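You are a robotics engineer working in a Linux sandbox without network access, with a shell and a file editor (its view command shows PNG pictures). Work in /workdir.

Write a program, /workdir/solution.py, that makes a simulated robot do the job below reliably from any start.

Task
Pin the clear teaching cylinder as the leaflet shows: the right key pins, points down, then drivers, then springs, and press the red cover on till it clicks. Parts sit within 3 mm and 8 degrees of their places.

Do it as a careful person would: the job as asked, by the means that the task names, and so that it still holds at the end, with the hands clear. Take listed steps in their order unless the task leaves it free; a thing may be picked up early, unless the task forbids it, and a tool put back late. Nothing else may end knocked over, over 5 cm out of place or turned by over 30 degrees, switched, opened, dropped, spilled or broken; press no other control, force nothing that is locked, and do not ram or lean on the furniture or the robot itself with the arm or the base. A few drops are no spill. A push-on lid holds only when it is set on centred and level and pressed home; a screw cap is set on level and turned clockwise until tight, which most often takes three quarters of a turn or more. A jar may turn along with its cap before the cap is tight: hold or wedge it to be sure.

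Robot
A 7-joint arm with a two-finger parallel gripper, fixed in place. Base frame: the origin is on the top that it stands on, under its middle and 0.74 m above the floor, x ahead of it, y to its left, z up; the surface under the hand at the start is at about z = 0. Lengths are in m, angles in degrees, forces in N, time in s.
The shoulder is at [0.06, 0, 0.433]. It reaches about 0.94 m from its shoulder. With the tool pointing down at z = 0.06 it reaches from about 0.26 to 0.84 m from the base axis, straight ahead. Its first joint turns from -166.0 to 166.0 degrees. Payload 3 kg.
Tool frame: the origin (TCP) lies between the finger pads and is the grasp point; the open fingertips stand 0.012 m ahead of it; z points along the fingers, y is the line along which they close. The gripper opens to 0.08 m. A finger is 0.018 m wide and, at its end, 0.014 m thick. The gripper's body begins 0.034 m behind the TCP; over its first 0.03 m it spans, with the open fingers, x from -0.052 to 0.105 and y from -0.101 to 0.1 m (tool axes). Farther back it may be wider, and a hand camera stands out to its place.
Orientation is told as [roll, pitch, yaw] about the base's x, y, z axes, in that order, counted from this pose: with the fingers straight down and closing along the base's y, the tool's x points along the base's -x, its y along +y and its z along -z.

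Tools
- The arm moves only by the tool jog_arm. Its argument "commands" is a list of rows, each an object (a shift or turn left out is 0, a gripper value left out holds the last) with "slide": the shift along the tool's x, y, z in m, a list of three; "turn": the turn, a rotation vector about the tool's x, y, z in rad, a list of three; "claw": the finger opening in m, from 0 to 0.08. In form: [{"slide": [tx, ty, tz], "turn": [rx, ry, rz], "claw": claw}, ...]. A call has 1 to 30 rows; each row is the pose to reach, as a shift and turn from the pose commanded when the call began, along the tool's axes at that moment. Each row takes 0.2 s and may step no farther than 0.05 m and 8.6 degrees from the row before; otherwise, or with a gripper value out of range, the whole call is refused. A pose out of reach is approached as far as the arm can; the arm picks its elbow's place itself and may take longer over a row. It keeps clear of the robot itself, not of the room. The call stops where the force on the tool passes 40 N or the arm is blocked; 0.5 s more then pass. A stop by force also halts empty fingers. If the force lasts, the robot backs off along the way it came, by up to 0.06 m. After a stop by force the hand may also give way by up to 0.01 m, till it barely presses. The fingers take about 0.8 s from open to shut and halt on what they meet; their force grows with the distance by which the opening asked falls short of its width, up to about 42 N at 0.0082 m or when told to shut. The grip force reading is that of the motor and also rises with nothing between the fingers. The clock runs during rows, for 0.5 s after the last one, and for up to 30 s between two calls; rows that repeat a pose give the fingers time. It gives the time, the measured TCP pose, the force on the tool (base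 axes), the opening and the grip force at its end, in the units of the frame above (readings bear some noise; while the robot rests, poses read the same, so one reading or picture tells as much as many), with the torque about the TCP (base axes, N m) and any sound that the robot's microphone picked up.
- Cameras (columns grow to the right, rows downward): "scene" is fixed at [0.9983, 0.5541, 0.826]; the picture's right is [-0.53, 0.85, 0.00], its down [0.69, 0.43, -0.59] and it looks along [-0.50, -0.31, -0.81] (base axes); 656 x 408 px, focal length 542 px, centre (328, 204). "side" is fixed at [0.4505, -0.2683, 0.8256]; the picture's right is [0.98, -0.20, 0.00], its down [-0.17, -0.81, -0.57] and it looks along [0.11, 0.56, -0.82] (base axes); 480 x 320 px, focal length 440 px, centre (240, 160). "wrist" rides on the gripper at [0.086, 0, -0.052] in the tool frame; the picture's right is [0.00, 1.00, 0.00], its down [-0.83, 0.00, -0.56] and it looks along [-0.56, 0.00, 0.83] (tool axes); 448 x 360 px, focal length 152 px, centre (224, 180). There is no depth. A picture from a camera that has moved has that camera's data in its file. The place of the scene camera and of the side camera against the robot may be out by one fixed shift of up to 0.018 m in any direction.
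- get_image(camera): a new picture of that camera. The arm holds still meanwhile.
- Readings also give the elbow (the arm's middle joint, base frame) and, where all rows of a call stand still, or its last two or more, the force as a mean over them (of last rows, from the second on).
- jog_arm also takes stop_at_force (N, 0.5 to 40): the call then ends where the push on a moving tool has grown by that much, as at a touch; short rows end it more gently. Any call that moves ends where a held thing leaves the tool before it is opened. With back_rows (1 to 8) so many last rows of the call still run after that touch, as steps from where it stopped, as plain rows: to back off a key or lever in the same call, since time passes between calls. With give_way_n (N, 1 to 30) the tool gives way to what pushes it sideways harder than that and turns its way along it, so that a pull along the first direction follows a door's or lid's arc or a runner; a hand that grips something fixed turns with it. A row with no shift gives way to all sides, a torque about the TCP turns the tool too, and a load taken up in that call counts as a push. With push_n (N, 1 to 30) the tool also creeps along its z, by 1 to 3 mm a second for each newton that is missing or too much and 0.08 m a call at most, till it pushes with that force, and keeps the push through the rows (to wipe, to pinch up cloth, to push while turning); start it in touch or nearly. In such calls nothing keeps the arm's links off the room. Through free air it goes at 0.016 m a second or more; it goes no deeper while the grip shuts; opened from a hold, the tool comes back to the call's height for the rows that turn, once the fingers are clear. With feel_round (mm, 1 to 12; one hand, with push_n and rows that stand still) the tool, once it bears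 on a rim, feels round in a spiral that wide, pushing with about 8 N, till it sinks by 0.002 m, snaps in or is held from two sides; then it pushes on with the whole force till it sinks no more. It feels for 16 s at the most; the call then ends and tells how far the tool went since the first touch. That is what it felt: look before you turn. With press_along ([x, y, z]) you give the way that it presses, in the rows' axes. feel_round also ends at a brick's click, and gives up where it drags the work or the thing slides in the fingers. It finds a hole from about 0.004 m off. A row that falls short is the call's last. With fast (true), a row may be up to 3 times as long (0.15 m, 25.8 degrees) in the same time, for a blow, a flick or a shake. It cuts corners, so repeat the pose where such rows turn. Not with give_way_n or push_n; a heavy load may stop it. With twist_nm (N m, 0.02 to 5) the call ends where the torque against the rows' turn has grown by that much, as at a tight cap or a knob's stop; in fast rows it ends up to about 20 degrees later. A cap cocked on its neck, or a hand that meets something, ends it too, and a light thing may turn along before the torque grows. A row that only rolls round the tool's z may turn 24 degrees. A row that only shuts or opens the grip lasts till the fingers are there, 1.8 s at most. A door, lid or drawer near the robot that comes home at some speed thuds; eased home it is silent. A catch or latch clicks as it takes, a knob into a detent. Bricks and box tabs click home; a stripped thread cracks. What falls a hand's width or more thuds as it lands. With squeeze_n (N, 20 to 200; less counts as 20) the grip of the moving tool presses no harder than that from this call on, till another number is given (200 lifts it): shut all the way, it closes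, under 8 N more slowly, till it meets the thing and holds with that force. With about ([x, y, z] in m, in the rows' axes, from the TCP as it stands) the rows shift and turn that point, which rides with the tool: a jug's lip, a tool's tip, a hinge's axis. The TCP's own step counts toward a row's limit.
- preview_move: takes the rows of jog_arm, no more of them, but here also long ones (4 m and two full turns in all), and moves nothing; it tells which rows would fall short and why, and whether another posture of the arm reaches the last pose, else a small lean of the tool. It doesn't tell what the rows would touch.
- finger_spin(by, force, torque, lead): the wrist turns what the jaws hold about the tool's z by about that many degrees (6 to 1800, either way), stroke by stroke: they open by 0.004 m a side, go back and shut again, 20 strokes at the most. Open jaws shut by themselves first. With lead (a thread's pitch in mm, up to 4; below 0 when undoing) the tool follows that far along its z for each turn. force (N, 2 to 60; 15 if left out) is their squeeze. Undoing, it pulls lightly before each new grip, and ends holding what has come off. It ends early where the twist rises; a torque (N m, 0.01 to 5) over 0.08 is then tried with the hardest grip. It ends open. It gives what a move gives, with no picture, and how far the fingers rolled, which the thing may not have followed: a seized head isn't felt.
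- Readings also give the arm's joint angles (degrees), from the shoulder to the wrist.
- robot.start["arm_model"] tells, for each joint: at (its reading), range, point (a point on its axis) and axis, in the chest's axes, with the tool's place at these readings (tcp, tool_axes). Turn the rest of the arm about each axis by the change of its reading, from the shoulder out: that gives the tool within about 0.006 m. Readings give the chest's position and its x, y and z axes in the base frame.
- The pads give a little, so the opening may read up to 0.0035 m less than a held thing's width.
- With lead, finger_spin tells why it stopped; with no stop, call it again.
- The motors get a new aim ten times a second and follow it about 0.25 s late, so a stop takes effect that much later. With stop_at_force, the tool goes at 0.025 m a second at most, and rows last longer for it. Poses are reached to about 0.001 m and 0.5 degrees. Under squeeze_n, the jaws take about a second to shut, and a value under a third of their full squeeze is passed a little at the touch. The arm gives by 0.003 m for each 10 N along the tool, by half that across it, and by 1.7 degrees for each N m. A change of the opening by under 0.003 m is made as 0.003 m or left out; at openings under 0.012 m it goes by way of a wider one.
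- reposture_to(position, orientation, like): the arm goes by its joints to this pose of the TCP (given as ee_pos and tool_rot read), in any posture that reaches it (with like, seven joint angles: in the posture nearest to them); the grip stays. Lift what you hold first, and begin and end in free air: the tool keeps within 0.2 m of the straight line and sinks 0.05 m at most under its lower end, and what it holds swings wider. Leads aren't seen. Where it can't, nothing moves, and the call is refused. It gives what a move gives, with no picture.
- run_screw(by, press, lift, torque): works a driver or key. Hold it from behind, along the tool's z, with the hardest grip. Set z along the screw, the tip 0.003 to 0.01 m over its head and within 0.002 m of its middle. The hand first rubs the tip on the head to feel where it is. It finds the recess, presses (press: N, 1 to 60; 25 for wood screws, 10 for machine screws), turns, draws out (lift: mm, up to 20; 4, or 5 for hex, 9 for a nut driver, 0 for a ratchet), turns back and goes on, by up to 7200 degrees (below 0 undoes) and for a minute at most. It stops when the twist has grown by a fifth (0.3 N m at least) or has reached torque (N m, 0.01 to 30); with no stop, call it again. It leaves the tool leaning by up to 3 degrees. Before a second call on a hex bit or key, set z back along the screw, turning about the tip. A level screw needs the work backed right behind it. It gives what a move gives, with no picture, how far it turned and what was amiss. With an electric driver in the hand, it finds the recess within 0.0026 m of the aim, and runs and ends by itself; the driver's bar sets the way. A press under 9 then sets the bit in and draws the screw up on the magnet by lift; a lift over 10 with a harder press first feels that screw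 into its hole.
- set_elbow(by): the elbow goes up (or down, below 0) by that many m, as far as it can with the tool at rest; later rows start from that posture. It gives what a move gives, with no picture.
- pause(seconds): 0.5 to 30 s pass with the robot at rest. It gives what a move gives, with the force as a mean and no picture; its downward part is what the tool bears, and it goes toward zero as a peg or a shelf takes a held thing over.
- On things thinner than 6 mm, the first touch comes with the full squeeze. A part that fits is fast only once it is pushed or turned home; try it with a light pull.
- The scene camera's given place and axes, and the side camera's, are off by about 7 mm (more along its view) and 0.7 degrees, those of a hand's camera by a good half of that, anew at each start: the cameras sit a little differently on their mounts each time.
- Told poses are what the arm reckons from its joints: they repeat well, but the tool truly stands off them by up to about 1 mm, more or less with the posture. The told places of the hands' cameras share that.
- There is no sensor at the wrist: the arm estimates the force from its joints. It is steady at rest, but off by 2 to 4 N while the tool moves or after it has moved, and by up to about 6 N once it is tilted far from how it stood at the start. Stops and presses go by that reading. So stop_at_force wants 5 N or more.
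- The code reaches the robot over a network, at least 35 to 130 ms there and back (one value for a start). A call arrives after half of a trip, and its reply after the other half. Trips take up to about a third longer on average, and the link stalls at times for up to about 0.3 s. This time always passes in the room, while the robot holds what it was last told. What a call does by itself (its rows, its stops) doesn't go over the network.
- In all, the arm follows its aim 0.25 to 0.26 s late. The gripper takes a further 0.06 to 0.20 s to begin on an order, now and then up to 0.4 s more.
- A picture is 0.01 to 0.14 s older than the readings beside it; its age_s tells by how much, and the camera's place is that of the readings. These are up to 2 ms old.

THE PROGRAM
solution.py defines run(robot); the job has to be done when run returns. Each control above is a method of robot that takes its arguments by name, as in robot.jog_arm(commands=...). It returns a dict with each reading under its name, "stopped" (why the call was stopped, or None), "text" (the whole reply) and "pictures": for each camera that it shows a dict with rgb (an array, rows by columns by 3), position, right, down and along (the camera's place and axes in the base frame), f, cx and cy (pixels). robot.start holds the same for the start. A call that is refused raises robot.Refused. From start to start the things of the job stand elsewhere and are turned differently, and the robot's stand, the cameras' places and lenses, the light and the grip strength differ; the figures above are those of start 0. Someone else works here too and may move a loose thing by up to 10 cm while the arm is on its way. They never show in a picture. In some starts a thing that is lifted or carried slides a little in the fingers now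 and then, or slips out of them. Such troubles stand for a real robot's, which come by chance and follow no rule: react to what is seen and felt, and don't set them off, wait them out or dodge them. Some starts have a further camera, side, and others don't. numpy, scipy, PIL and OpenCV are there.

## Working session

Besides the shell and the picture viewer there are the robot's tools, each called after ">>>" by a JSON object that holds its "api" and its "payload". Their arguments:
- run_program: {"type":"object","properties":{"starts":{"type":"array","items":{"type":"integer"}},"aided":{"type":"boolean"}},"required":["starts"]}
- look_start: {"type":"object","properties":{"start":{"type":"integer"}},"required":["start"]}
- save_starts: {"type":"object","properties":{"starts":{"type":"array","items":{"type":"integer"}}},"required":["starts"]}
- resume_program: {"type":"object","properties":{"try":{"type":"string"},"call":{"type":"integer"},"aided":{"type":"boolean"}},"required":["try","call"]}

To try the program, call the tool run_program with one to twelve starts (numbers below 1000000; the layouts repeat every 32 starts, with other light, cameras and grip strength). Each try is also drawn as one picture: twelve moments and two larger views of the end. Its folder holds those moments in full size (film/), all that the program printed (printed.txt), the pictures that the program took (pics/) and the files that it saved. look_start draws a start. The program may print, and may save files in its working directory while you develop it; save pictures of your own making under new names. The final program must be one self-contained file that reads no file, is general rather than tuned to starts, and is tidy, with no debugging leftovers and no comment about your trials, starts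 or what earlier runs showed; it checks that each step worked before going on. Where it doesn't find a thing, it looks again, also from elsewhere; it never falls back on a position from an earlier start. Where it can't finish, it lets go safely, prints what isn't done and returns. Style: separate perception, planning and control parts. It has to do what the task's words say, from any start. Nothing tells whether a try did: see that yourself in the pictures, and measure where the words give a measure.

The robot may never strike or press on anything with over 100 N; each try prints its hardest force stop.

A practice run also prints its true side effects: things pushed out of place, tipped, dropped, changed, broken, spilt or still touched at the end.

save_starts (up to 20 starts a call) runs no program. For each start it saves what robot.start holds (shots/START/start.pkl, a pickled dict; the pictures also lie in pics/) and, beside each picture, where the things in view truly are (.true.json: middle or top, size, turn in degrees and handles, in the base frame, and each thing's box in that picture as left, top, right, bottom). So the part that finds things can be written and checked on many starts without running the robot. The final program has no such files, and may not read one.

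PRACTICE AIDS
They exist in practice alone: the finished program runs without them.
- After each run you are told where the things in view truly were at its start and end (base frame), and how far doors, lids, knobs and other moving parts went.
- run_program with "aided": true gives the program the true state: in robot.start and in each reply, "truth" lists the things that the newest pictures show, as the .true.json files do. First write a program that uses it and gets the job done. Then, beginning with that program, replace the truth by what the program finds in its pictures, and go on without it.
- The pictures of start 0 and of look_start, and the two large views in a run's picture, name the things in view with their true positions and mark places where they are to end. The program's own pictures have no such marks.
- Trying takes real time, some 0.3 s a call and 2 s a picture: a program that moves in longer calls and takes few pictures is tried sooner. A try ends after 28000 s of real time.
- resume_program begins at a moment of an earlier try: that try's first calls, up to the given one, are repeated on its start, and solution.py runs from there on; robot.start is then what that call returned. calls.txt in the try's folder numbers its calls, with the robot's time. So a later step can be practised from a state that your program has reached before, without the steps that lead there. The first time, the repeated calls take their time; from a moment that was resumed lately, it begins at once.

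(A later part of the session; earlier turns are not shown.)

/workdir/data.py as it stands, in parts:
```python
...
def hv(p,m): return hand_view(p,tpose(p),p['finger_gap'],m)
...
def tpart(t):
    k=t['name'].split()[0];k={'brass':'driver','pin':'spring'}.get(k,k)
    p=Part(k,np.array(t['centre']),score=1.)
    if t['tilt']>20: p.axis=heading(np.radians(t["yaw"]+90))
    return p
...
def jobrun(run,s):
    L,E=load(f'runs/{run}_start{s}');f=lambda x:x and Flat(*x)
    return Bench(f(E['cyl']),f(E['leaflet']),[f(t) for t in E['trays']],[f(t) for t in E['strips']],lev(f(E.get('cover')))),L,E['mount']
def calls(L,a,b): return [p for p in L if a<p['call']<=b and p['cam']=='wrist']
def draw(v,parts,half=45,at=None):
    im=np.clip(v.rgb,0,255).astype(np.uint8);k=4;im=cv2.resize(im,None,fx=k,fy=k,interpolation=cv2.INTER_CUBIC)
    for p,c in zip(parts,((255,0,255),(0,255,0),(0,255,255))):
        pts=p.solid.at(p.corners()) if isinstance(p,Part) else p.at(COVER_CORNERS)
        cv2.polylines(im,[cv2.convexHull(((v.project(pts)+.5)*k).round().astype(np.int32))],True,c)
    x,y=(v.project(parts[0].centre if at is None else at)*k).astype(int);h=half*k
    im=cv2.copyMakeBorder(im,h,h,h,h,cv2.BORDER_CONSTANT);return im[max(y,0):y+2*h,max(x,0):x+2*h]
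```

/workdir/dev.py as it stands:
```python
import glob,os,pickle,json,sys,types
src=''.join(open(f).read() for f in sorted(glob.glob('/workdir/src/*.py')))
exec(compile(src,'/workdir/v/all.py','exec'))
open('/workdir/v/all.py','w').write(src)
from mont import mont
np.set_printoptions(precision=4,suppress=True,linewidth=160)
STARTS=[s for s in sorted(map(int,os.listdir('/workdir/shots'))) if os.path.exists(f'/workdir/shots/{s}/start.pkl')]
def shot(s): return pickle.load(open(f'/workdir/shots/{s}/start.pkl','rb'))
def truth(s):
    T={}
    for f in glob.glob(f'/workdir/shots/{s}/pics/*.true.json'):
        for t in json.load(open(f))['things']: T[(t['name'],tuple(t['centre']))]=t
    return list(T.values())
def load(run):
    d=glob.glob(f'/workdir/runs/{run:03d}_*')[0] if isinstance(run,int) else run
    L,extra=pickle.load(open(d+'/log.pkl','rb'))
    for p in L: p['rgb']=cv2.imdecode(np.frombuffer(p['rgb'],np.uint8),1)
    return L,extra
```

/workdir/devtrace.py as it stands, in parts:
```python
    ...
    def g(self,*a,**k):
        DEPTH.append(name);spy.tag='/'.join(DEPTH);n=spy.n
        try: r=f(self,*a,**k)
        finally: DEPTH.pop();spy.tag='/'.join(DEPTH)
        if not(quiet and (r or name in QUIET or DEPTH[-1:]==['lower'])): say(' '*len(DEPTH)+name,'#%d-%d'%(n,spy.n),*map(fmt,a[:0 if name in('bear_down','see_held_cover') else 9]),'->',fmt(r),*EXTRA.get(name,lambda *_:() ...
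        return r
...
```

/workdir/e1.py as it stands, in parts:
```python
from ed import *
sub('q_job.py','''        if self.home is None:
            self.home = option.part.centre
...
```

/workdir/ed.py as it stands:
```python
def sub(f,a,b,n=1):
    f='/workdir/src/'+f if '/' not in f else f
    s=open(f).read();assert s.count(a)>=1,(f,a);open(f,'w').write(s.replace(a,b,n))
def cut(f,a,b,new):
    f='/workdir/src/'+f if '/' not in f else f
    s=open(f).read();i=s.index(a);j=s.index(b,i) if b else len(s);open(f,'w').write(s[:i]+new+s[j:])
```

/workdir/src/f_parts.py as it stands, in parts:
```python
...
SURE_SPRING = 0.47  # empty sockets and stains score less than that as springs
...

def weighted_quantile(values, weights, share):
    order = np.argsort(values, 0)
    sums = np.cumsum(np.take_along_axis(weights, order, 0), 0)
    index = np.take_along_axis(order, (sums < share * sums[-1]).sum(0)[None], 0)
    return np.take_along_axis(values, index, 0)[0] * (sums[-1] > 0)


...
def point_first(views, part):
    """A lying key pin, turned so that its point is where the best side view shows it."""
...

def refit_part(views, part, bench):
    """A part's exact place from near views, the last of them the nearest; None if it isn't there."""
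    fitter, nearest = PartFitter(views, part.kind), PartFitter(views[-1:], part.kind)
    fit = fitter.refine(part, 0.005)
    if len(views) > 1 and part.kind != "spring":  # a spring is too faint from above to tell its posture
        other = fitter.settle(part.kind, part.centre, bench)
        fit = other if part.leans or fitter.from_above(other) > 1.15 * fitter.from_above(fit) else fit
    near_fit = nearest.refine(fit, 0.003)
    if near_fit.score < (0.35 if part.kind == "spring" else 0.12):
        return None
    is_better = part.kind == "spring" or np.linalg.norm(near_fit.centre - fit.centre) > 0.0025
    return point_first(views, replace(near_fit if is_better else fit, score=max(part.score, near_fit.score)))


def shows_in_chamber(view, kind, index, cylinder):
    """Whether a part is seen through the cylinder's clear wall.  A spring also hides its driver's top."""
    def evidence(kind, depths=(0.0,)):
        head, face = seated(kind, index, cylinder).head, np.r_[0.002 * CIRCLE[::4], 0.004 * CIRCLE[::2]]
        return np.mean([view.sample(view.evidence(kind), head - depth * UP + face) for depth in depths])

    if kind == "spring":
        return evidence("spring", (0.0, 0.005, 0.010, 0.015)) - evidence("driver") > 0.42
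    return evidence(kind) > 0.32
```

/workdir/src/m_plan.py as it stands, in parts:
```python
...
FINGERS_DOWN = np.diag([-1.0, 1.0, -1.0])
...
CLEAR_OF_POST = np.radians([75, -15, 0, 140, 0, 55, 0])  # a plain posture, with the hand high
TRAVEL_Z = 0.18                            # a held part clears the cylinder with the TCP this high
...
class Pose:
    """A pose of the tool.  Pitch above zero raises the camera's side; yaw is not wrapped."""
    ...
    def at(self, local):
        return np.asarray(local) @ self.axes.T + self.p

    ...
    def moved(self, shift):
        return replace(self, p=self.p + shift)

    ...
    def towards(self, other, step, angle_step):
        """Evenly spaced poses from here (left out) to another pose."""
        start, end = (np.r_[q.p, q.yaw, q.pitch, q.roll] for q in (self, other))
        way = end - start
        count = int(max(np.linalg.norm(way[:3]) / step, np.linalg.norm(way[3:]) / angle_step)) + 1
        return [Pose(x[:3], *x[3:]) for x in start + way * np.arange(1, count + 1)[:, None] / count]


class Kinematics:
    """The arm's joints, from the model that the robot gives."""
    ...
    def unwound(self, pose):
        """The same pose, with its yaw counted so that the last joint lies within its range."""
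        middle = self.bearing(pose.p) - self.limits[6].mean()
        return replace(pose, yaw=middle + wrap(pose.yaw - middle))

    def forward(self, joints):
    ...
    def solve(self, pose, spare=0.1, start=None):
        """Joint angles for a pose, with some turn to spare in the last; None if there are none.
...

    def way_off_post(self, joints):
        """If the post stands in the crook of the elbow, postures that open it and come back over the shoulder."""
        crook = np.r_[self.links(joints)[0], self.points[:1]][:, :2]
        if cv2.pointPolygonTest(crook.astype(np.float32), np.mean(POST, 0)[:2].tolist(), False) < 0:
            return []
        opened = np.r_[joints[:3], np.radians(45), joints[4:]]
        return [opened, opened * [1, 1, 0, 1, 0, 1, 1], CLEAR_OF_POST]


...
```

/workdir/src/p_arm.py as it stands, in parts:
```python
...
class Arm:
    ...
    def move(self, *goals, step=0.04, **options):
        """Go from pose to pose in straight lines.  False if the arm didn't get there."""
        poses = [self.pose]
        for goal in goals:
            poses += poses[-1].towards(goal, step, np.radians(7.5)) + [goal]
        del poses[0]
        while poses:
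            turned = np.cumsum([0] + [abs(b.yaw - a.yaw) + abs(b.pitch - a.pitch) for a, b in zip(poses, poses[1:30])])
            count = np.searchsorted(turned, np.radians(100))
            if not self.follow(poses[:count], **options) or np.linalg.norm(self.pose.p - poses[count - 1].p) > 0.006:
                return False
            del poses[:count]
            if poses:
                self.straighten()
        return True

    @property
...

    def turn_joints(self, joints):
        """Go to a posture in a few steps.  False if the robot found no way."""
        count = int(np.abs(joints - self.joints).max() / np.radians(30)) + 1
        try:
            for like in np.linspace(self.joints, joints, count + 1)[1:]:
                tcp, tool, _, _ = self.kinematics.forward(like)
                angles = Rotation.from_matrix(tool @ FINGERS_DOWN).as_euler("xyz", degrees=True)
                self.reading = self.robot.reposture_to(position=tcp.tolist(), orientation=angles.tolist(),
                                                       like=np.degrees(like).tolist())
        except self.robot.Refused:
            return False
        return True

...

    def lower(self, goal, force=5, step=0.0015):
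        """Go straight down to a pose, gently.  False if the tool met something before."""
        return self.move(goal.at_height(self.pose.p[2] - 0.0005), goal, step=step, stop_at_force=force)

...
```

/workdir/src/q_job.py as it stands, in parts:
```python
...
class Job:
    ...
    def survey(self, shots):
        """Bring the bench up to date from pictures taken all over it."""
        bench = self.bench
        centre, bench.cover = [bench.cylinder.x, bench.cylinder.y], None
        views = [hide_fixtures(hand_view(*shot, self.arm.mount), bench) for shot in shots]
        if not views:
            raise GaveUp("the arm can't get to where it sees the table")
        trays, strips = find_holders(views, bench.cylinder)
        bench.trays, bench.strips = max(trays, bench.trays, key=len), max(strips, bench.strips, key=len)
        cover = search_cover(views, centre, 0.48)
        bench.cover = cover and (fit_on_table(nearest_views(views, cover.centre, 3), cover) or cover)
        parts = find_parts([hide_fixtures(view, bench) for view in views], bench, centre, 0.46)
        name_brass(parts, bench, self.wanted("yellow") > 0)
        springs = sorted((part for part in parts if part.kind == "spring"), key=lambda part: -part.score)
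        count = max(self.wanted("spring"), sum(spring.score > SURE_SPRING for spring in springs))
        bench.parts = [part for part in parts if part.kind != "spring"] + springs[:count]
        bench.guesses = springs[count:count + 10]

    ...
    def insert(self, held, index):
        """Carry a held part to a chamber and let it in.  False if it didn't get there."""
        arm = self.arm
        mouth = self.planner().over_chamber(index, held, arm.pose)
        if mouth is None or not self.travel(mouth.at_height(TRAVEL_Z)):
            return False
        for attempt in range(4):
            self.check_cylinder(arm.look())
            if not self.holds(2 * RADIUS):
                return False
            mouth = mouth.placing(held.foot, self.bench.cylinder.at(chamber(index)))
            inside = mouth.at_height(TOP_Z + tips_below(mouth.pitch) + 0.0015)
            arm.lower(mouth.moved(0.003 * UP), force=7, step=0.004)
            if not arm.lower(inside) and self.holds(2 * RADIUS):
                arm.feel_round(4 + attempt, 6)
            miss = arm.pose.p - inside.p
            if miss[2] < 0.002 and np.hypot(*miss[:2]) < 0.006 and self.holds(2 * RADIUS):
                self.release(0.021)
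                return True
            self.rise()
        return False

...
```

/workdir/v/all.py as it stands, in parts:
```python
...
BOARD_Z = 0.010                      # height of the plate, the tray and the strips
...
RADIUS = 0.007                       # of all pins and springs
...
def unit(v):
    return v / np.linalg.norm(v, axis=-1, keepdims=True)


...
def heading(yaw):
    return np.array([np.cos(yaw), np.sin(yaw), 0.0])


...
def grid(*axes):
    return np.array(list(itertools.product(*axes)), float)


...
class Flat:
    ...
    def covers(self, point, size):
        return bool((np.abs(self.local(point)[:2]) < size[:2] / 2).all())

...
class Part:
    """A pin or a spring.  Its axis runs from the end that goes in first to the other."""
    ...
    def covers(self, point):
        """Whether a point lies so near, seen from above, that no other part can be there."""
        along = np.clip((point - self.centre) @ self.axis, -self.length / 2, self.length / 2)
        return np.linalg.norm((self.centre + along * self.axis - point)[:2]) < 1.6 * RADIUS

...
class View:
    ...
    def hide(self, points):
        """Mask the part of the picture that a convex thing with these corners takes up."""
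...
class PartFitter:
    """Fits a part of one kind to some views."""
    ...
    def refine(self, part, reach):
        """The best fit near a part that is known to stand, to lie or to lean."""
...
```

```bash
cd /workdir; grep -n -E "insert .*-> False|approach .*-> None|^fill|survey" runs/036_start49/out.txt | cut -c1-200; grep -E "force stop|passed|stopped|hardest" runs/036_start49/spy.txt | cut -c1-330 | head -20
```

```text
4: survey #55-55 [14] -> None F(333.1 495.6 -135.1) S(44.7 407.4 8.0|0.0 0.0 77.0) 1 2 blue(216.6 684.7 15.5 0.68) red(306.2 602.0 15.0 0.47) green(241.6 540.7 18.0 0.50) purple(255.8 623.0 21.0 0.43)
13:fill #55-76 green 0 -> None
23:fill #76-98 red 1 -> None
31:fill #98-115 purple 2 -> None
41:fill #115-136 yellow 3 -> None
49:fill #136-153 blue 4 -> None
57:fill #153-170 driver 0 -> None
67:fill #170-188 driver 1 -> None
75:fill #188-205 driver 2 -> None
83:fill #205-222 driver 3 -> None
91:fill #222-239 driver 4 -> None
101:fill #239-257 spring 0 -> None
109:fill #257-274 spring 1 -> None
117:fill #274-291 spring 2 -> None
125:fill #291-310 spring 3 -> None
126:  approach #310-318 opt[spring(245.6 413.7 12.0 0.55) P(244.9 413.0 27.9|45 -15 0) g28] spring(245.6 413.7 12.0 0.55) -> None
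142: insert #329-352 spring_-180^-75(1.7 -0.0 11.3 0.68) 4 -> False
145: survey #386-386 [10] -> None F(332.5 493.8 -135.3) S(43.2 408.1 6.8|0.2 -0.1 77.9) 1 2 pink(224.4 594.0 22.5 0.32) spring(246.2 415.1 12.0 0.51)
147:  approach #386-394 opt[spring(246.2 415.1 12.0 0.51) P(245.5 414.4 23.9|45 -15 0) g28] spring(246.2 415.1 12.0 0.51) -> None
164: insert #405-430 spring_-180^-65(6.0 -0.0 16.3 0.71) 4 -> False
167: survey #476-476 [10] -> None F(332.9 493.6 -135.1) S(45.1 407.4 8.0|0.0 0.0 77.9) 1 2 orange(339.2 632.9 13.5 0.49) pink(224.4 594.6 22.5 0.25) spring(245.2 414.3 12.0 0.55)
169:  approach #476-485 opt[spring(245.2 414.3 12.0 0.55) P(244.5 413.6 27.9|45 -15 0) g28] spring(245.2 414.3 12.0 0.55) -> None
179:fill #310-507 spring 4 -> None
94 jog fill/insert/lower/move 184.9 [0.3474, 0.5113, 0.1471] [-0.1, -7.5, 134.8] [-0.6, 1.2, 2.2] 0.0134 [57.3, 33.1, 2.8, 119.2, 12.9, 26.3, -86.7] {'stop_at_force': 5} stopped in row 9: the force on the tool changed by as much as was asked; the commanded pos
95 jog fill/insert/bear_down 187.6 [0.3473, 0.5112, 0.1419] [-0.1, -7.5, 134.8] [-0.2, 1.5, 0.0] 0.0134 [57.1, 33.7, 3.0, 119.1, 12.8, 25.8, -86.6] {'push_n': 6, 'feel_round': 4} the tool went since the first touch: [-0.0004, -0.0002, -0.0052] stopped in row 3: it sank and bears again, or is held from two sides; the commanded po
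132 jog fill/insert/lower/move 245.4 [0.3175, 0.4817, 0.148] [-0.4, -6.7, 134.9] [-0.1, 0.2, 0.5] 0.0136 [58.2, 28.5, 3.4, 128.0, 12.8, 21.7, -85.6] {'stop_at_force': 5} stopped in row 10: the force on the tool changed by as much as was asked; the commanded po
133 jog fill/insert/bear_down 248.7 [0.317, 0.4817, 0.1418] [0.1, -6.5, 135.0] [-1.6, -0.1, 1.7] 0.0136 [58.0, 29.5, 3.5, 127.5, 12.4, 21.8, -85.4] {'push_n': 6, 'feel_round': 4} the tool went since the first touch: [-0.0003, -0.0002, -0.0062] stopped in row 3: it sank and bears again, or is held from two sides; the commanded po
184 jog fill/insert/lower/move 321.0 [0.3487, 0.5104, 0.1483] [-0.1, -7.1, 135.1] [-0.8, 0.5, -1.9] 0.0134 [55.0, 32.9, 4.8, 119.4, 9.6, 26.3, -84.6] {'stop_at_force': 5} stopped in row 7: the force on the tool changed by as much as was asked; the commanded pos
253 jog fill/insert/lower/move 433.8 [0.3626, 0.5238, 0.1494] [0.0, -0.1, 134.7] [-0.1, -1.4, 1.4] 0.0133 [57.5, 35.2, 2.4, 114.0, -2.4, 30.9, -73.2] {'stop_at_force': 5} stopped in row 7: the force on the tool changed by as much as was asked; the commanded pos
254 jog fill/insert/bear_down 436.7 [0.362, 0.5232, 0.1409] [0.0, 0.3, 134.7] [-2.6, -0.4, 1.3] 0.0133 [57.9, 36.2, 2.1, 113.8, -3.1, 30.1, -72.5] {'push_n': 6, 'feel_round': 4} the tool went since the first touch: [-0.0007, -0.0009, -0.0083] stopped in row 3: it sank and bears again, or is held from two sides; the commanded pos
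335 jog fill/insert/lower/move 550.5 [0.304, 0.4635, 0.152] [-0.4, -14.9, 135.0] [0.4, -0.7, -0.7] 0.0134 [49.2, 26.2, 12.1, 132.7, 27.8, 19.5, -101.2] {'stop_at_force': 5} stopped in row 7: the force on the tool changed by as much as was asked; the commanded pos
340 jog fill/insert/lower/move 573.1 [0.3037, 0.4633, 0.1514] [0.0, -14.7, 135.1] [-0.6, -0.5, -0.5] 0.0134 [47.1, 26.4, 13.9, 132.8, 24.9, 19.5, -99.0] {'stop_at_force': 5} stopped in row 7: the force on the tool changed by as much as was asked; the commanded pos
345 jog fill/insert/lower/move 595.9 [0.3038, 0.463, 0.1512] [0.2, -14.8, 135.1] [0.3, 0.7, -0.9] 0.0134 [44.9, 26.7, 15.8, 132.9, 22.9, 19.4, -97.8] {'stop_at_force': 5} stopped in row 7: the force on the tool changed by as much as was asked; the commanded pos
346 jog fill/insert/bear_down 612.9 [0.2986, 0.4686, 0.1428] [0.4, -14.6, 134.1] [-0.5, -0.5, -1.4] 0.0134 [45.0, 28.3, 16.4, 132.2, 21.3, 18.1, -95.0] {'push_n': 6, 'feel_round': 6} the tool went since the first touch: [-0.0055, 0.0054, -0.0084] stopped in row 3: it sank and bears again, or is held from two sides; the commanded
350 jog fill/insert/lower/move 618.7 [0.3036, 0.4637, 0.1511] [-0.2, -14.7, 134.7] [-1.0, -0.5, -0.6] 0.0134 [43.3, 26.9, 17.3, 133.2, 20.9, 18.4, -95.9] {'stop_at_force': 5} stopped in row 7: the force on the tool changed by as much as was asked; the commanded pos
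351 jog fill/insert/bear_down 634.1 [0.2989, 0.4679, 0.1428] [0.3, -15.1, 134.6] [-0.6, 0.2, 0.4] 0.0134 [42.3, 28.6, 18.6, 132.4, 19.7, 17.8, -94.7] {'push_n': 6, 'feel_round': 7} the tool went since the first touch: [-0.0045, 0.004, -0.0082] stopped in row 3: it sank and bears again, or is held from two sides; the commanded po
407 rep fill/insert/travel 742.9 [0.2782, 0.4488, 0.1458] [8.0, -23.8, 135.2] [-0.4, 0.2, -1.7] 0.0136 [-5.5, 50.9, 56.2, 132.1, -36.3, 30.0, -61.1] {'position': [0.2701479207254725, 0.4422239040452994, 0.1278106564998637], 'orientation': [11.191746412474622, -23.00656892888944, 135.0534004866201], 'like': [0.3986549280363821, 4
408 rep fill/insert/travel 744.0 [0.277, 0.4499, 0.1458] [8.3, -23.6, 136.2] [-0.8, 0.7, -1.4] 0.0136 [-1.9, 47.2, 53.8, 132.3, -28.5, 28.7, -66.9] {'position': [0.2690998553242831, 0.4293983209609013, 0.11106985773503125], 'orientation': [14.720470352590937, -21.46167319984724, 134.22930690845715], 'like': [15.397309856072766, 
409 rep fill/insert/travel 745.2 [0.2774, 0.4489, 0.1457] [5.3, -23.7, 138.0] [0.1, -0.6, 0.5] 0.0136 [3.0, 41.9, 49.7, 134.6, -18.6, 23.2, -75.4] {'position': [0.2859425526933744, 0.4363337151570534, 0.12918835477808963], 'orientation': [10.661739818772931, -22.02888835815166, 133.6209047415083], 'like': [30.39596478410915, 31.
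410 rep fill/insert/travel 746.7 [0.2771, 0.4474, 0.1439] [2.1, -25.0, 139.9] [-1.1, -0.6, -2.1] 0.0136 [9.3, 37.0, 45.2, 137.0, -1.3, 18.0, -90.4] {'position': [0.3034980327364633, 0.46249694754230763, 0.1791986713538306], 'orientation': [0.19872422652096755, -25.500842027820312, 134.7003720613987], 'like': [45.39461971214553, 
412 jog fill/insert/lower/move 747.8 [0.278, 0.448, 0.1441] [2.1, -25.0, 139.7] [-1.3, 0.1, -1.2] 0.0136 [9.3, 37.1, 45.2, 136.8, -1.3, 17.9, -90.2] {'stop_at_force': 7} stopped in row 2: the force on the tool changed by as much as was asked; the commanded pos
413 jog fill/insert/lower/move 748.8 [0.2784, 0.4484, 0.144] [1.7, -25.0, 139.5] [-0.4, 0.0, -0.8] 0.0136 [9.3, 37.1, 45.2, 137.0, -1.3, 17.2, -90.1] {'stop_at_force': 5} stopped in row 2: the force on the tool changed by as much as was asked; the commanded pos
414 jog fill/insert/bear_down 752.3 [0.2775, 0.4508, 0.1439] [1.5, -24.9, 138.9] [-0.3, -1.4, -1.3] 0.0136 [9.8, 37.1, 45.0, 137.0, -1.3, 16.6, -89.3] {'push_n': 6, 'feel_round': 4} the tool went since the first touch: [-0.0005, 0.0022, 0.0] stopped in row 3: the force on the tool passed its limit at 40 N (the readings are from 
```

```bash
cd /workdir; sed -n 126,179p runs/036_start49/out.txt | cut -c1-210; awk '$1>=403 && $1<=433' runs/036_start49/spy.txt | cut -c1-175
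```

```text
  approach #310-318 opt[spring(245.6 413.7 12.0 0.55) P(244.9 413.0 27.9|45 -15 0) g28] spring(245.6 413.7 12.0 0.55) -> None
  approach #318-326 opt[spring(250.4 417.8 12.0 0.67) P(249.7 417.1 23.9|45 -15 0) g28] spring(250.4 417.8 12.0 0.67) -> opt[spring(250.8 419.0 12.0 0.68) P(250.1 418.3 23.9|45 -15 0) g28] err [-8.7  0.9  2.3] 
  take #326-328 opt[spring(250.8 419.0 12.0 0.68) P(250.1 418.3 23.9|45 -15 0) g28] -> spring_-180^-75(1.7 -0.0 11.3 0.68)
 fetch #310-329 spring 4 -> spring_-180^-75(1.7 -0.0 11.3 0.68)
  check_cylinder #333-333  -> None F(332.4 493.6 -135.0) inhand [ 8.6  0.4 10.2] tilt 1
  lower #334-335 P(303.6 463.0 143.4|135 -15 0) -> False P(304.0 463.5 152.0|135 -15 -0) [0.4, -0.7, -0.7] 
  bear_down #335-336 -> True P(304.5 462.7 151.6|135 -15 -0) [2.1, -0.1, 3.7] None
  check_cylinder #338-338  -> None F(332.4 493.6 -135.2) inhand [8.9 1.  9. ] tilt 0
  lower #339-340 P(303.4 463.1 143.4|135 -15 0) -> False P(303.7 463.3 151.4|135 -15 0) [-0.6, -0.5, -0.5] 
  bear_down #340-341 -> True P(299.6 467.1 151.0|134 -15 0) [-2.8, -1.8, 7.5] None
  check_cylinder #343-343  -> None F(332.4 493.9 -135.2) inhand [9.1 1.2 9.7] tilt 1
  lower #344-345 P(303.4 463.4 143.4|135 -15 0) -> False P(303.8 463.0 151.2|135 -15 0) [0.3, 0.7, -0.9] 
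  bear_down #345-346 -> False P(298.6 468.6 142.8|134 -15 0) [-0.5, -0.5, -1.4] it sank and bears again, or is held from two sides
  check_cylinder #348-348  -> None F(332.5 493.8 -135.3) inhand [9.  1.2 9.9] tilt 1
  lower #349-350 P(303.6 463.4 143.4|135 -15 0) -> False P(303.6 463.7 151.1|135 -15 -0) [-1.0, -0.5, -0.6] 
  bear_down #350-351 -> False P(298.9 467.9 142.8|135 -15 0) [-0.6, 0.2, 0.4] it sank and bears again, or is held from two sides
 insert #329-352 spring_-180^-75(1.7 -0.0 11.3 0.68) 4 -> False
 let_go #352-360 -> None
 tour #360-386 -> [10]
 survey #386-386 [10] -> None F(332.5 493.8 -135.3) S(43.2 408.1 6.8|0.2 -0.1 77.9) 1 2 pink(224.4 594.0 22.5 0.32) spring(246.2 415.1 12.0 0.51)
 all_on_table #386-386 spring -> True
  approach #386-394 opt[spring(246.2 415.1 12.0 0.51) P(245.5 414.4 23.9|45 -15 0) g28] spring(246.2 415.1 12.0 0.51) -> None
  approach #394-402 opt[spring(250.0 418.9 12.0 0.71) P(248.6 417.9 28.7|37 -25 0) g28] spring(250.0 418.9 12.0 0.71) -> opt[spring(250.4 418.1 12.0 0.71) P(249.1 417.1 28.7|37 -25 0) g28] err [-6.2 -0.   2.9] 
  take #402-404 opt[spring(250.4 418.1 12.0 0.71) P(249.1 417.1 28.7|37 -25 0) g28] -> spring_-180^-65(6.0 -0.0 16.3 0.71)
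 fetch #386-405 spring 4 -> spring_-180^-65(6.0 -0.0 16.3 0.71)
  check_cylinder #411-411  -> None F(332.5 493.8 -135.3) inhand [7.9 1.3 5.1] tilt 3
  lower #411-412 P(303.7 463.2 160.3|135 -25 0) -> False P(278.0 448.0 144.1|140 -25 2) [-1.3, 0.1, -1.2] 
  lower #412-413 P(303.7 463.2 144.2|135 -25 0) -> False P(278.4 448.4 144.0|139 -25 2) [-0.4, 0.0, -0.8] 
  bear_down #413-414 -> False P(277.5 450.8 143.9|139 -25 2) [-0.3, -1.4, -1.3] the force on the tool passed its limit at 40 N (the readings are from 
  check_cylinder #416-416  -> None F(332.6 493.5 -135.1) inhand [7.4 1.  5.7] tilt 3
  lower #417-418 P(303.9 462.8 144.2|135 -25 0) -> False P(304.2 462.6 148.5|135 -25 0) [-0.8, 1.2, -1.0] 
  bear_down #418-419 -> True P(309.5 459.3 148.9|135 -25 -0) [0.7, 1.4, 3.5] None
  check_cylinder #421-421  -> None F(332.7 493.7 -135.1) inhand [8.5 1.3 5.3] tilt 3
  lower #422-423 P(304.0 463.0 144.2|135 -25 0) -> False P(303.7 462.9 148.7|134 -25 -0) [0.0, -0.2, -0.6] 
  bear_down #423-424 -> True P(310.8 464.6 148.7|134 -25 -0) [-3.4, 0.6, 3.7] None
  check_cylinder #426-426  -> None F(332.9 493.6 -135.1) inhand [8.2 1.  5.9] tilt 2
  lower #427-428 P(304.1 463.0 144.2|135 -25 0) -> False P(304.0 462.9 148.6|135 -25 -0) [1.3, -1.2, -1.4] 
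  bear_down #428-429 -> True P(309.0 464.5 148.8|135 -25 -0) [-2.0, 2.4, 3.7] None
 insert #405-430 spring_-180^-65(6.0 -0.0 16.3 0.71) 4 -> False
 let_go #430-444 -> None
 tour #444-476 -> [10]
 survey #476-476 [10] -> None F(332.9 493.6 -135.1) S(45.1 407.4 8.0|0.0 0.0 77.9) 1 2 orange(339.2 632.9 13.5 0.49) pink(224.4 594.6 22.5 0.25) spring(245.2 414.3 12.0 0.55)
 all_on_table #476-476 spring -> True
  approach #476-485 opt[spring(245.2 414.3 12.0 0.55) P(244.5 413.6 27.9|45 -15 0) g28] spring(245.2 414.3 12.0 0.55) -> None
  approach #485-493 opt[spring(250.2 418.5 12.0 0.70) P(249.4 417.8 23.9|45 -15 0) g28] spring(250.2 418.5 12.0 0.70) -> opt[spring(249.4 417.9 12.0 0.70) P(248.6 417.2 23.9|45 -15 0) g28] err [-6.3  0.4  1.7] 
  take #493-495 opt[spring(249.4 417.9 12.0 0.70) P(248.6 417.2 23.9|45 -15 0) g28] -> spring_-180^-75(2.8 -0.0 12.3 0.70)
 fetch #476-496 spring 4 -> spring_-180^-75(2.8 -0.0 12.3 0.70)
  check_cylinder #501-501  -> None F(332.7 493.8 -135.0) inhand [ 7.   1.3 12. ] tilt 3
  lower #502-503 P(303.4 463.7 143.4|135 -15 0) -> False P(303.8 463.7 153.3|135 -15 0) [0.9, -0.5, -0.5] 
  bear_down #503-504 -> False P(300.5 467.1 142.7|134 -15 0) [0.0, 0.8, -0.2] it sank and bears again, or is held from two sides
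 insert #496-506 spring_-180^-75(2.8 -0.0 12.3 0.70) 4 -> True
  check_cylinder #507-507  -> None F(332.4 494.0 -135.2)
 is_in #506-507 spring 4 -> True
fill #310-507 spring 4 -> None
403 jog fill/fetch/take/lower/move 734.3 [0.2484, 0.4182, 0.0292] [-0.1, -25.1, 37.6] [2.9, 1.7, -2.3] 0.0279 [105.4, 56.3, -33.2, 141.7, -15.0, -30.6, 65.9] {'stop_at_force':
404 jog fill/fetch/take 735.2 [0.2485, 0.4182, 0.0293] [-0.1, -25.1, 37.6] [3.0, 1.7, -2.3] 0.0132 [105.4, 56.3, -33.3, 141.7, -15.0, -30.6, 65.9] {'squeeze_n': 25}
405 jog fill/fetch/lift/move 737.2 [0.2495, 0.4175, 0.1803] [-0.2, -25.1, 37.5] [3.2, 1.6, -1.9] 0.0132 [117.6, 25.3, -49.3, 155.2, -17.1, -13.5, 54.5] 
406 jog fill/insert/travel/move 741.6 [0.3035, 0.4625, 0.1792] [0.2, -25.5, 134.7] [0.0, -0.8, -2.8] 0.0132 [-14.6, 56.7, 63.6, 131.7, -52.2, 30.1, -50.0] 
407 rep fill/insert/travel 742.9 [0.2782, 0.4488, 0.1458] [8.0, -23.8, 135.2] [-0.4, 0.2, -1.7] 0.0136 [-5.5, 50.9, 56.2, 132.1, -36.3, 30.0, -61.1] {'position': [0.2701479207
408 rep fill/insert/travel 744.0 [0.277, 0.4499, 0.1458] [8.3, -23.6, 136.2] [-0.8, 0.7, -1.4] 0.0136 [-1.9, 47.2, 53.8, 132.3, -28.5, 28.7, -66.9] {'position': [0.26909985532
409 rep fill/insert/travel 745.2 [0.2774, 0.4489, 0.1457] [5.3, -23.7, 138.0] [0.1, -0.6, 0.5] 0.0136 [3.0, 41.9, 49.7, 134.6, -18.6, 23.2, -75.4] {'position': [0.285942552693
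410 rep fill/insert/travel 746.7 [0.2771, 0.4474, 0.1439] [2.1, -25.0, 139.9] [-1.1, -0.6, -2.1] 0.0136 [9.3, 37.0, 45.2, 137.0, -1.3, 18.0, -90.4] {'position': [0.30349803273
411 img 93 fill/insert
412 jog fill/insert/lower/move 747.8 [0.278, 0.448, 0.1441] [2.1, -25.0, 139.7] [-1.3, 0.1, -1.2] 0.0136 [9.3, 37.1, 45.2, 136.8, -1.3, 17.9, -90.2] {'stop_at_force': 7} stopp
413 jog fill/insert/lower/move 748.8 [0.2784, 0.4484, 0.144] [1.7, -25.0, 139.5] [-0.4, 0.0, -0.8] 0.0136 [9.3, 37.1, 45.2, 137.0, -1.3, 17.2, -90.1] {'stop_at_force': 5} stop
414 jog fill/insert/bear_down 752.3 [0.2775, 0.4508, 0.1439] [1.5, -24.9, 138.9] [-0.3, -1.4, -1.3] 0.0136 [9.8, 37.1, 45.0, 137.0, -1.3, 16.6, -89.3] {'push_n': 6, 'feel_roun
415 jog fill/insert/rise/move 753.2 [0.2775, 0.4507, 0.1793] [1.6, -24.9, 138.9] [0.6, -1.4, -3.6] 0.0136 [4.7, 32.5, 50.9, 138.4, 0.9, 20.5, -89.1] 
416 img 94 fill/insert
417 jog fill/insert/lower/move 756.9 [0.304, 0.4633, 0.1603] [0.1, -25.1, 134.7] [-1.8, -2.3, -0.1] 0.0136 [8.4, 36.3, 45.8, 134.8, -0.2, 16.8, -86.8] {'stop_at_force': 7}
418 jog fill/insert/lower/move 760.0 [0.3042, 0.4626, 0.1485] [0.1, -25.1, 134.7] [-0.8, 1.2, -1.0] 0.0136 [9.7, 37.9, 44.2, 134.4, -1.0, 15.6, -86.9] {'stop_at_force': 5} sto
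419 jog fill/insert/bear_down 777.0 [0.3095, 0.4593, 0.1489] [-0.3, -25.1, 135.0] [0.7, 1.4, 3.5] 0.0136 [8.5, 38.2, 44.5, 134.4, -2.1, 15.5, -86.9] {'push_n': 6, 'feel_round'
420 jog fill/insert/rise/move 778.0 [0.3091, 0.4588, 0.1774] [0.0, -25.1, 134.8] [0.7, -1.9, -2.5] 0.0136 [4.7, 34.4, 48.9, 135.6, -0.5, 18.7, -86.6] 
421 img 95 fill/insert
422 jog fill/insert/lower/move 780.5 [0.3043, 0.463, 0.1604] [-0.1, -25.1, 134.9] [-0.4, 0.5, -2.7] 0.0136 [7.8, 36.7, 46.2, 134.9, -1.7, 16.5, -85.8] {'stop_at_force': 7}
423 jog fill/insert/lower/move 783.5 [0.3037, 0.4629, 0.1487] [-0.1, -25.1, 134.4] [0.0, -0.2, -0.6] 0.0136 [9.3, 38.2, 44.5, 134.5, -2.4, 15.0, -85.4] {'stop_at_force': 5} st
424 jog fill/insert/bear_down 800.5 [0.3108, 0.4646, 0.1487] [-0.2, -25.2, 134.5] [-3.4, 0.6, 3.7] 0.0136 [8.7, 38.9, 44.5, 133.5, -3.5, 15.7, -85.1] {'push_n': 6, 'feel_round
425 jog fill/insert/rise/move 801.4 [0.3103, 0.4642, 0.1778] [0.0, -25.1, 134.3] [0.5, -0.5, -2.3] 0.0136 [5.0, 35.1, 48.9, 134.8, -1.9, 18.7, -84.8] 
426 img 96 fill/insert
427 jog fill/insert/lower/move 803.9 [0.3037, 0.4632, 0.1606] [-0.1, -25.1, 134.8] [1.7, 0.9, -1.7] 0.0136 [7.2, 37.1, 46.6, 134.9, -3.2, 16.5, -84.7] {'stop_at_force': 7}
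428 jog fill/insert/lower/move 807.0 [0.304, 0.4629, 0.1486] [-0.1, -25.1, 134.8] [1.3, -1.2, -1.4] 0.0136 [8.6, 38.7, 44.9, 134.4, -4.0, 15.3, -84.7] {'stop_at_force': 5} sto
429 jog fill/insert/bear_down 824.1 [0.309, 0.4645, 0.1488] [-0.3, -25.2, 134.9] [-2.0, 2.4, 3.7] 0.0136 [8.1, 39.3, 45.0, 133.7, -5.1, 15.6, -84.3] {'push_n': 6, 'feel_round'
430 jog fill/insert/rise/move 825.1 [0.308, 0.4633, 0.1779] [-0.1, -25.1, 134.8] [-1.5, -1.4, -4.0] 0.0136 [4.2, 35.5, 49.5, 135.0, -3.4, 18.8, -84.0] 
431 jog fill/let_go 825.9 [0.308, 0.4634, 0.178] [-0.1, -25.1, 134.8] [-1.5, -1.3, -3.9] 0.0136 [4.3, 35.5, 49.5, 135.0, -3.4, 18.8, -84.0] 
432 rep fill/let_go/travel 827.2 [0.3054, 0.4491, 0.1536] [4.2, -22.5, 133.9] [0.2, -0.7, -3.3] 0.0136 [23.9, 29.6, 32.4, 133.4, 19.6, 23.0, -100.1] {'position': [0.3052550966
433 rep fill/let_go/travel 828.6 [0.3082, 0.4642, 0.1782] [0.0, -25.0, 134.8] [-0.4, 0.1, -3.3] 0.0136 [43.0, 23.3, 15.9, 132.0, 43.9, 26.6, -117.2] {'position': [0.3079988405
```

```bash
cd /workdir; cat > t96.py <<'EOF'
from data import *
B,L,m=jobrun('036',49);ims=[]
for a,b in((310,318),(318,326),(394,402)):
    for p in calls(L,a,b):
        v=hv(p,m);t=min((tpart(t) for t in p['truth'] if t['name']=='pin spring'),key=lambda t:np.linalg.norm(t.centre-[.245,.412,.012]))
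        f=PartFitter([v],'spring').refine(t,.006);g=PartFitter([v],'spring').refine(t,.001)
        print(p['call'],t.centre,(v.origin-t.centre).round(3),f.centre.round(4),round(f.score,2),g.centre.round(4),round(g.score,2))
        a_=draw(v,[t,f],35);v.rgb=np.dstack([v.wire*255]*3);ims.append(np.vstack([a_,draw(v,[t,f],35)]))
cv2.imwrite('v/o.png',np.hstack(ims)[...,::-1])
EOF
python3 t96.py
```

```text
314 [0.245 0.412 0.012] [0.006 0.004 0.197] [0.251  0.4048 0.012 ] 0.23 [0.2466 0.4115 0.012 ] 0.2
318 [0.245 0.412 0.012] [-0.063 -0.065  0.077] [0.2509 0.418  0.012 ] 0.66 [0.2479 0.4149 0.012 ] 0.53
322 [0.245 0.412 0.012] [0.012 0.008 0.196] [0.2465 0.4144 0.012 ] 0.37 [0.2466 0.4144 0.012 ] 0.37
326 [0.245 0.412 0.012] [-0.057 -0.061  0.074] [0.2506 0.4188 0.012 ] 0.68 [0.2479 0.4149 0.012 ] 0.52
398 [0.245 0.414 0.012] [0.011 0.007 0.197] [0.2459 0.4164 0.012 ] 0.38 [0.246  0.4164 0.012 ] 0.38
402 [0.245 0.414 0.012] [-0.068 -0.056  0.061] [0.2504 0.4181 0.012 ] 0.59 [0.2479 0.4161 0.012 ] 0.54
```

View /workdir/v/o.png

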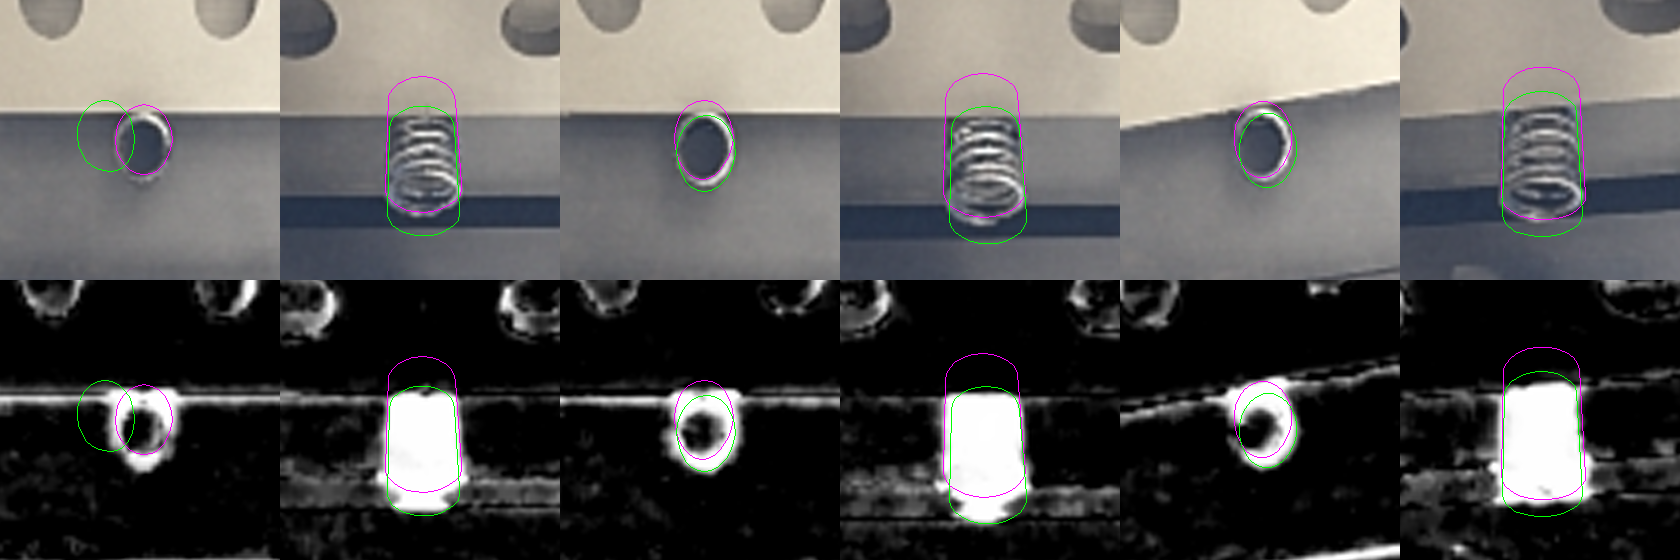

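```bash
cd /workdir; python3 - <<'EOF'
from ed import *
sub('f_parts.py','def weighted_quantile','''def hide_boards_before(view, part, bench):
    """Mask the boards that stand between the camera and the foot of a part on the bare table."""
    ground = part.centre * [1, 1, 0]
    sight = view.origin - ground
    edge = ground + sight * BOARD_Z / sight[2] + 1.5 * RADIUS * unit(sight * [1, 1, 0])
    for place, size in bench.boards:
        if place.covers(edge, size) and not place.covers(ground, size):
            view.hide(place.at(grid((-0.5, 0.5), (-0.5, 0.5), (0, 1)) * np.r_[size + 0.002, BOARD_Z]))


def weighted_quantile''')
sub('f_parts.py','''    fitter, nearest = PartFitter(views, part.kind), PartFitter(views[-1:], part.kind)
''','''    hide_boards_before(views[-1], part, bench)
    fitter, nearest = PartFitter(views, part.kind), PartFitter(views[-1:], part.kind)
''')
sub('f_parts.py','def refit_part(','''def rank_springs(parts, bench):
    """The springs among new parts, and those listed before that they don't show, the likeliest first."""
    earlier = [replace(part, score=min(part.score, SURE_SPRING)) for part in bench.parts]
    springs = []
    for part in sorted(parts + earlier, key=lambda part: -part.score):
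        if part.kind == "spring" and not any(spring.covers(part.centre) for spring in springs):
            springs.append(part)
    return springs


def refit_part(''')
sub('q_job.py','''springs = sorted((part for part in parts if part.kind == "spring"), key=lambda part: -part.score)''','springs = rank_springs(parts, bench)')
sub('q_job.py','np.hypot(*miss[:2]) < 0.006 and','np.hypot(*miss[:2]) < 0.009 and')
sub('m_plan.py','    def way_off_post(','''    def self_motion(self, pose, start, end, halvings=4):
        """Postures that lead to another one while the tool stays at a pose; None if there are none."""
        first, middle, last = (self.forward(joints)[0] for joints in (start, (start + end) / 2, end))
        if np.linalg.norm(middle - (first + last) / 2) < 0.005:
            return [end]
        between = self.solve(pose, 0.0, (start + end) / 2) if halvings else None
        if between is None:
            return None
        halves = [self.self_motion(pose, *pair, halvings - 1) for pair in ((start, between), (between, end))]
        return halves[0] + halves[1] if all(halves) else None

    def way_off_post(''')
sub('m_plan.py','''        return [opened, opened * [1, 1, 0, 1, 0, 1, 1], CLEAR_OF_POST]
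''','''        stops = [joints, opened, opened * [1, 1, 0, 1, 0, 1, 1], CLEAR_OF_POST]
        return [posture for pair in zip(stops, stops[1:]) for posture in np.linspace(*pair, 5)[1:]]
''')
cut('p_arm.py','    def turn_joints(','    def lower(self','''    def take_postures(self, postures):
        """Go by the joints from posture to posture, as far as the robot finds a way."""
        for joints in postures:
            tcp, tool, _, _ = self.kinematics.forward(joints)
            angles = Rotation.from_matrix(tool @ FINGERS_DOWN).as_euler("xyz", degrees=True)
            try:
                self.reading = self.robot.reposture_to(position=tcp.tolist(), orientation=angles.tolist(),
                                                       like=np.degrees(joints).tolist())
            except self.robot.Refused:
                return
            if self.reading["stopped"]:
                return

    def straighten(self):
        """Straight moves twist the arm bit by bit; in free air, this takes it back to its plain posture."""
        pose = self.pose
        plain = self.kinematics.solve(pose, 0.0) if pose.p[2] > TRAVEL_Z - 0.03 else None
        if plain is not None and np.abs(plain - self.joints).max() > np.radians(12):
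            self.take_postures(self.kinematics.self_motion(pose, self.joints, plain) or [])

    def untangle(self):
        """Get the arm into its plain posture, wherever it has started."""
        self.take_postures(self.kinematics.way_off_post(self.joints))
        self.straighten()

''')
EOF
grep -n "turn_joints\|straighten" src/*.py devtrace.py; ./build.sh body.py; cat > t97.py <<'EOF'
from data import *
import glob,re,collections
K=Kinematics(shot(17));res=collections.Counter()
for d in sorted(glob.glob('runs/036_*')):
    prev=None
    for l in open(d+'/spy.txt'):
        w=l.split()
        if len(w)<2 or w[1] not in('jog','rep'): continue
        a=[eval(x) for x in re.findall(r'\[[-\d., ]+\]',l)[:4]]
        if w[1]=='rep' and prev[0]=='jog':
            p=prev[1];r,pi,y=np.radians(p[1]);pose=K.unwound(Pose(np.array(p[0]),y,pi,r));j=np.radians(p[3]);plain=K.solve(pose,0.)
            if plain is not None:
                s=K.self_motion(pose,j,plain);dip=K.forward((j+plain)/2)[0][2]-pose.p[2];res[s and len(s)]+=1
                if dip<-.025 or not s: print(d,w[0],np.degrees(j).round(),'dip %.0f'%(dip*1e3),s and (len(s),np.degrees(np.abs(np.diff([j]+s,axis=0)).max(1)).round()))
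        prev=w[1],a
print(res)
B,L,m=jobrun('036',49)
for a,b,c in((310,318,[.2456,.4137]),(318,326,[.2504,.4178]),(386,394,[.2462,.4151]),(394,402,[.25,.4189])):
    g=calls(L,a,b);t=min((tpart(t) for t in g[-1]['truth'] if t['name']=='pin spring'),key=lambda t:np.linalg.norm(t.centre-[.245,.412,.012]))
    f=refit_part([hv(p,m) for p in g],Part('spring',np.r_[c,.012]),B);print(t.centre,f and (f.centre.round(4),f.score))
EOF
python3 t97.py
```

```text
src/p_arm.py:46:                self.straighten()
src/p_arm.py:66:    def straighten(self):
src/p_arm.py:76:        self.straighten()
src/q_job.py:28:        self.arm.straighten()
src/q_job.py:31:        self.arm.straighten()
src/q_job.py:71:            arm.straighten()
runs/036_start49 331 [  4.  36.  51. 133. -30.  24. -59.] dip -29 (4, array([17., 16., 14., 15.]))
runs/036_start49 407 [-15.  57.  64. 132. -52.  30. -50.] dip -68 (7, array([13., 14., 28., 14., 12., 11., 12.]))
runs/036_start49 435 [ 106.   28.  -32.  128.  164.   -9. -122.] dip 53 None
runs/036_start49 498 [  3.  37.  51. 133. -32.  24. -58.] dip -30 (4, array([17., 16., 15., 15.]))
Counter({1: 230, 2: 32, 4: 5, 7: 1, None: 1})
[0.245 0.412 0.012] (array([0.2498, 0.4169, 0.012 ]), 0.6768352801983173)
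[0.245 0.412 0.012] (array([0.2502, 0.4183, 0.012 ]), 0.6648486564899313)
[0.245 0.414 0.012] (array([0.2486, 0.4174, 0.012 ]), 0.7301957057072566)
[0.245 0.414 0.012] (array([0.2473, 0.4152, 0.012 ]), 0.7147801010696976)
```

```bash
cd /workdir; python3 - <<'EOF'
from ed import *
cut('f_parts.py','def hide_boards_before','def weighted_quantile','''def is_foot_hidden(view, part, bench):
    """Whether a board stands between a camera and the foot of a part on the bare table."""
    ground = part.centre * [1, 1, 0]
    sight = view.origin - ground
    edge = ground + sight * BOARD_Z / sight[2] + RADIUS * unit(sight * [1, 1, 0])
    return any(place.covers(edge, size) and not place.covers(ground, size) for place, size in bench.boards)


''')
sub('f_parts.py','    hide_boards_before(views[-1], part, bench)\n','')
cut('f_parts.py','''    is_better = part.kind''','def shows_in_chamber','''    if part.kind == "spring" or np.linalg.norm(near_fit.centre - fit.centre) > 0.0025:
        fit = near_fit
    if is_foot_hidden(views[-1], part, bench):  # then the nearest view can't tell how far off the part is
        away = unit((part.centre - views[-1].origin) * [1, 1, 0])
        fit = fit.moved(away * ((PartFitter(views[:1], part.kind).refine(part, 0.002).centre - fit.centre) @ away))
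    return point_first(views, replace(fit, score=max(part.score, near_fit.score)))


''')
sub('m_plan.py','    def way_off_post(','''    def way_to_plain(self, pose, joints):
        """Postures that untwist the arm.  A wrist that has flipped swings round with the shoulder drawn back."""
        plain, shares = self.solve(pose, 0.0), np.linspace(0, 1, 8)[1:, None]
        if plain is None or np.abs(plain - joints).max() < np.radians(12):
            return []
        swing = joints + shares * (plain - joints) - 0.25 * np.sin(np.pi * shares) * np.eye(7)[1]
        return self.self_motion(pose, joints, plain) or list(swing)

    def way_off_post(''')
cut('p_arm.py','''        pose = self.pose
        plain =''','    def untangle','''        if self.pose.p[2] > TRAVEL_Z - 0.03:
            self.take_postures(self.kinematics.way_to_plain(self.pose, self.joints))

''')
sub('p_arm.py','''            if poses:
                self.straighten()
''','''            if poses:
                self.straighten()
                poses[:1] = self.pose.towards(poses[0], step, np.radians(7.5))
''')
EOF
./build.sh body.py; cat > t98.py <<'EOF'
from data import *
import glob,re,dev
import __main__
G=refit_part.__globals__;orig=G['is_foot_hidden'];n=0;errs=[]
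for d in sorted(glob.glob('runs/036_*')+glob.glob('runs/025_*')+glob.glob('runs/024_*')):
    r,s=d[5:].split('_start')
    try: B,L,m=jobrun(r,s)
    except Exception: continue
    for l in open(d+'/out.txt'):
        x=re.match(r'\s*approach #(\d+)-(\d+) opt\[([a-z]+)(_-?\d+)?\(([-\d.]+) ([-\d.]+) ([-\d.]+)',l)
        if not x: continue
        g=calls(L,int(x[1]),int(x[2]))
        if not g: continue
        part=Part(x[3],np.array([float(x[k]) for k in(5,6,7)])/1e3)
        if x[4]: part.axis=heading(np.radians(int(x[4][1:])))
        T=[tpart(t) for t in g[-1]['truth'] if 'pin' in t['name'] and 'rack' not in t['name']]
        t=min(T,key=lambda t:np.linalg.norm(t.centre-part.centre))
        if np.linalg.norm(t.centre-part.centre)>.012: continue
        V=[hv(p,m) for p in g];n+=1
        if not orig(V[-1],part,B): continue
        o=[]
        for f in(lambda *a:False,orig):
            G['is_foot_hidden']=f;q=refit_part(V,part,B);o.append(q and ((q.centre-t.centre)[:2]*1e3).round(1))
        print(d[5:],x[1],x[3],x[4],len(V),((part.centre-t.centre)[:2]*1e3).round(1),*o)
print(n)
EOF
python3 t98.py
```

```text
025_start48 217 spring _45 2 [-0.1  0. ] [-0.9 -3.9] [ 1.5 -1.4]
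025_start52 72 purple None 2 [0.5 0.6] [0.6 0.2] [ 0.4 -0.2]
025_start53 295 spring None 2 [0.7 0.2] [1.  0.7] [1.5 1.8]
036_start49 310 spring None 2 [0.6 1.7] [5.8 6.1] [0.6 0.7]
036_start49 318 spring None 2 [5.4 5.8] [5.8 7. ] [1.5 2.4]
036_start49 386 spring None 2 [1.2 1.1] [5. 5.] [-0.6 -1.1]
036_start49 394 spring None 2 [5.  4.9] [5.5 4.1] [2.  1.3]
036_start49 476 spring None 2 [0.2 1.3] [5.1 5.5] [-0.7 -0.7]
036_start49 485 spring None 2 [5.2 5.5] [4.3 4.8] [5.3 6. ]
301
```

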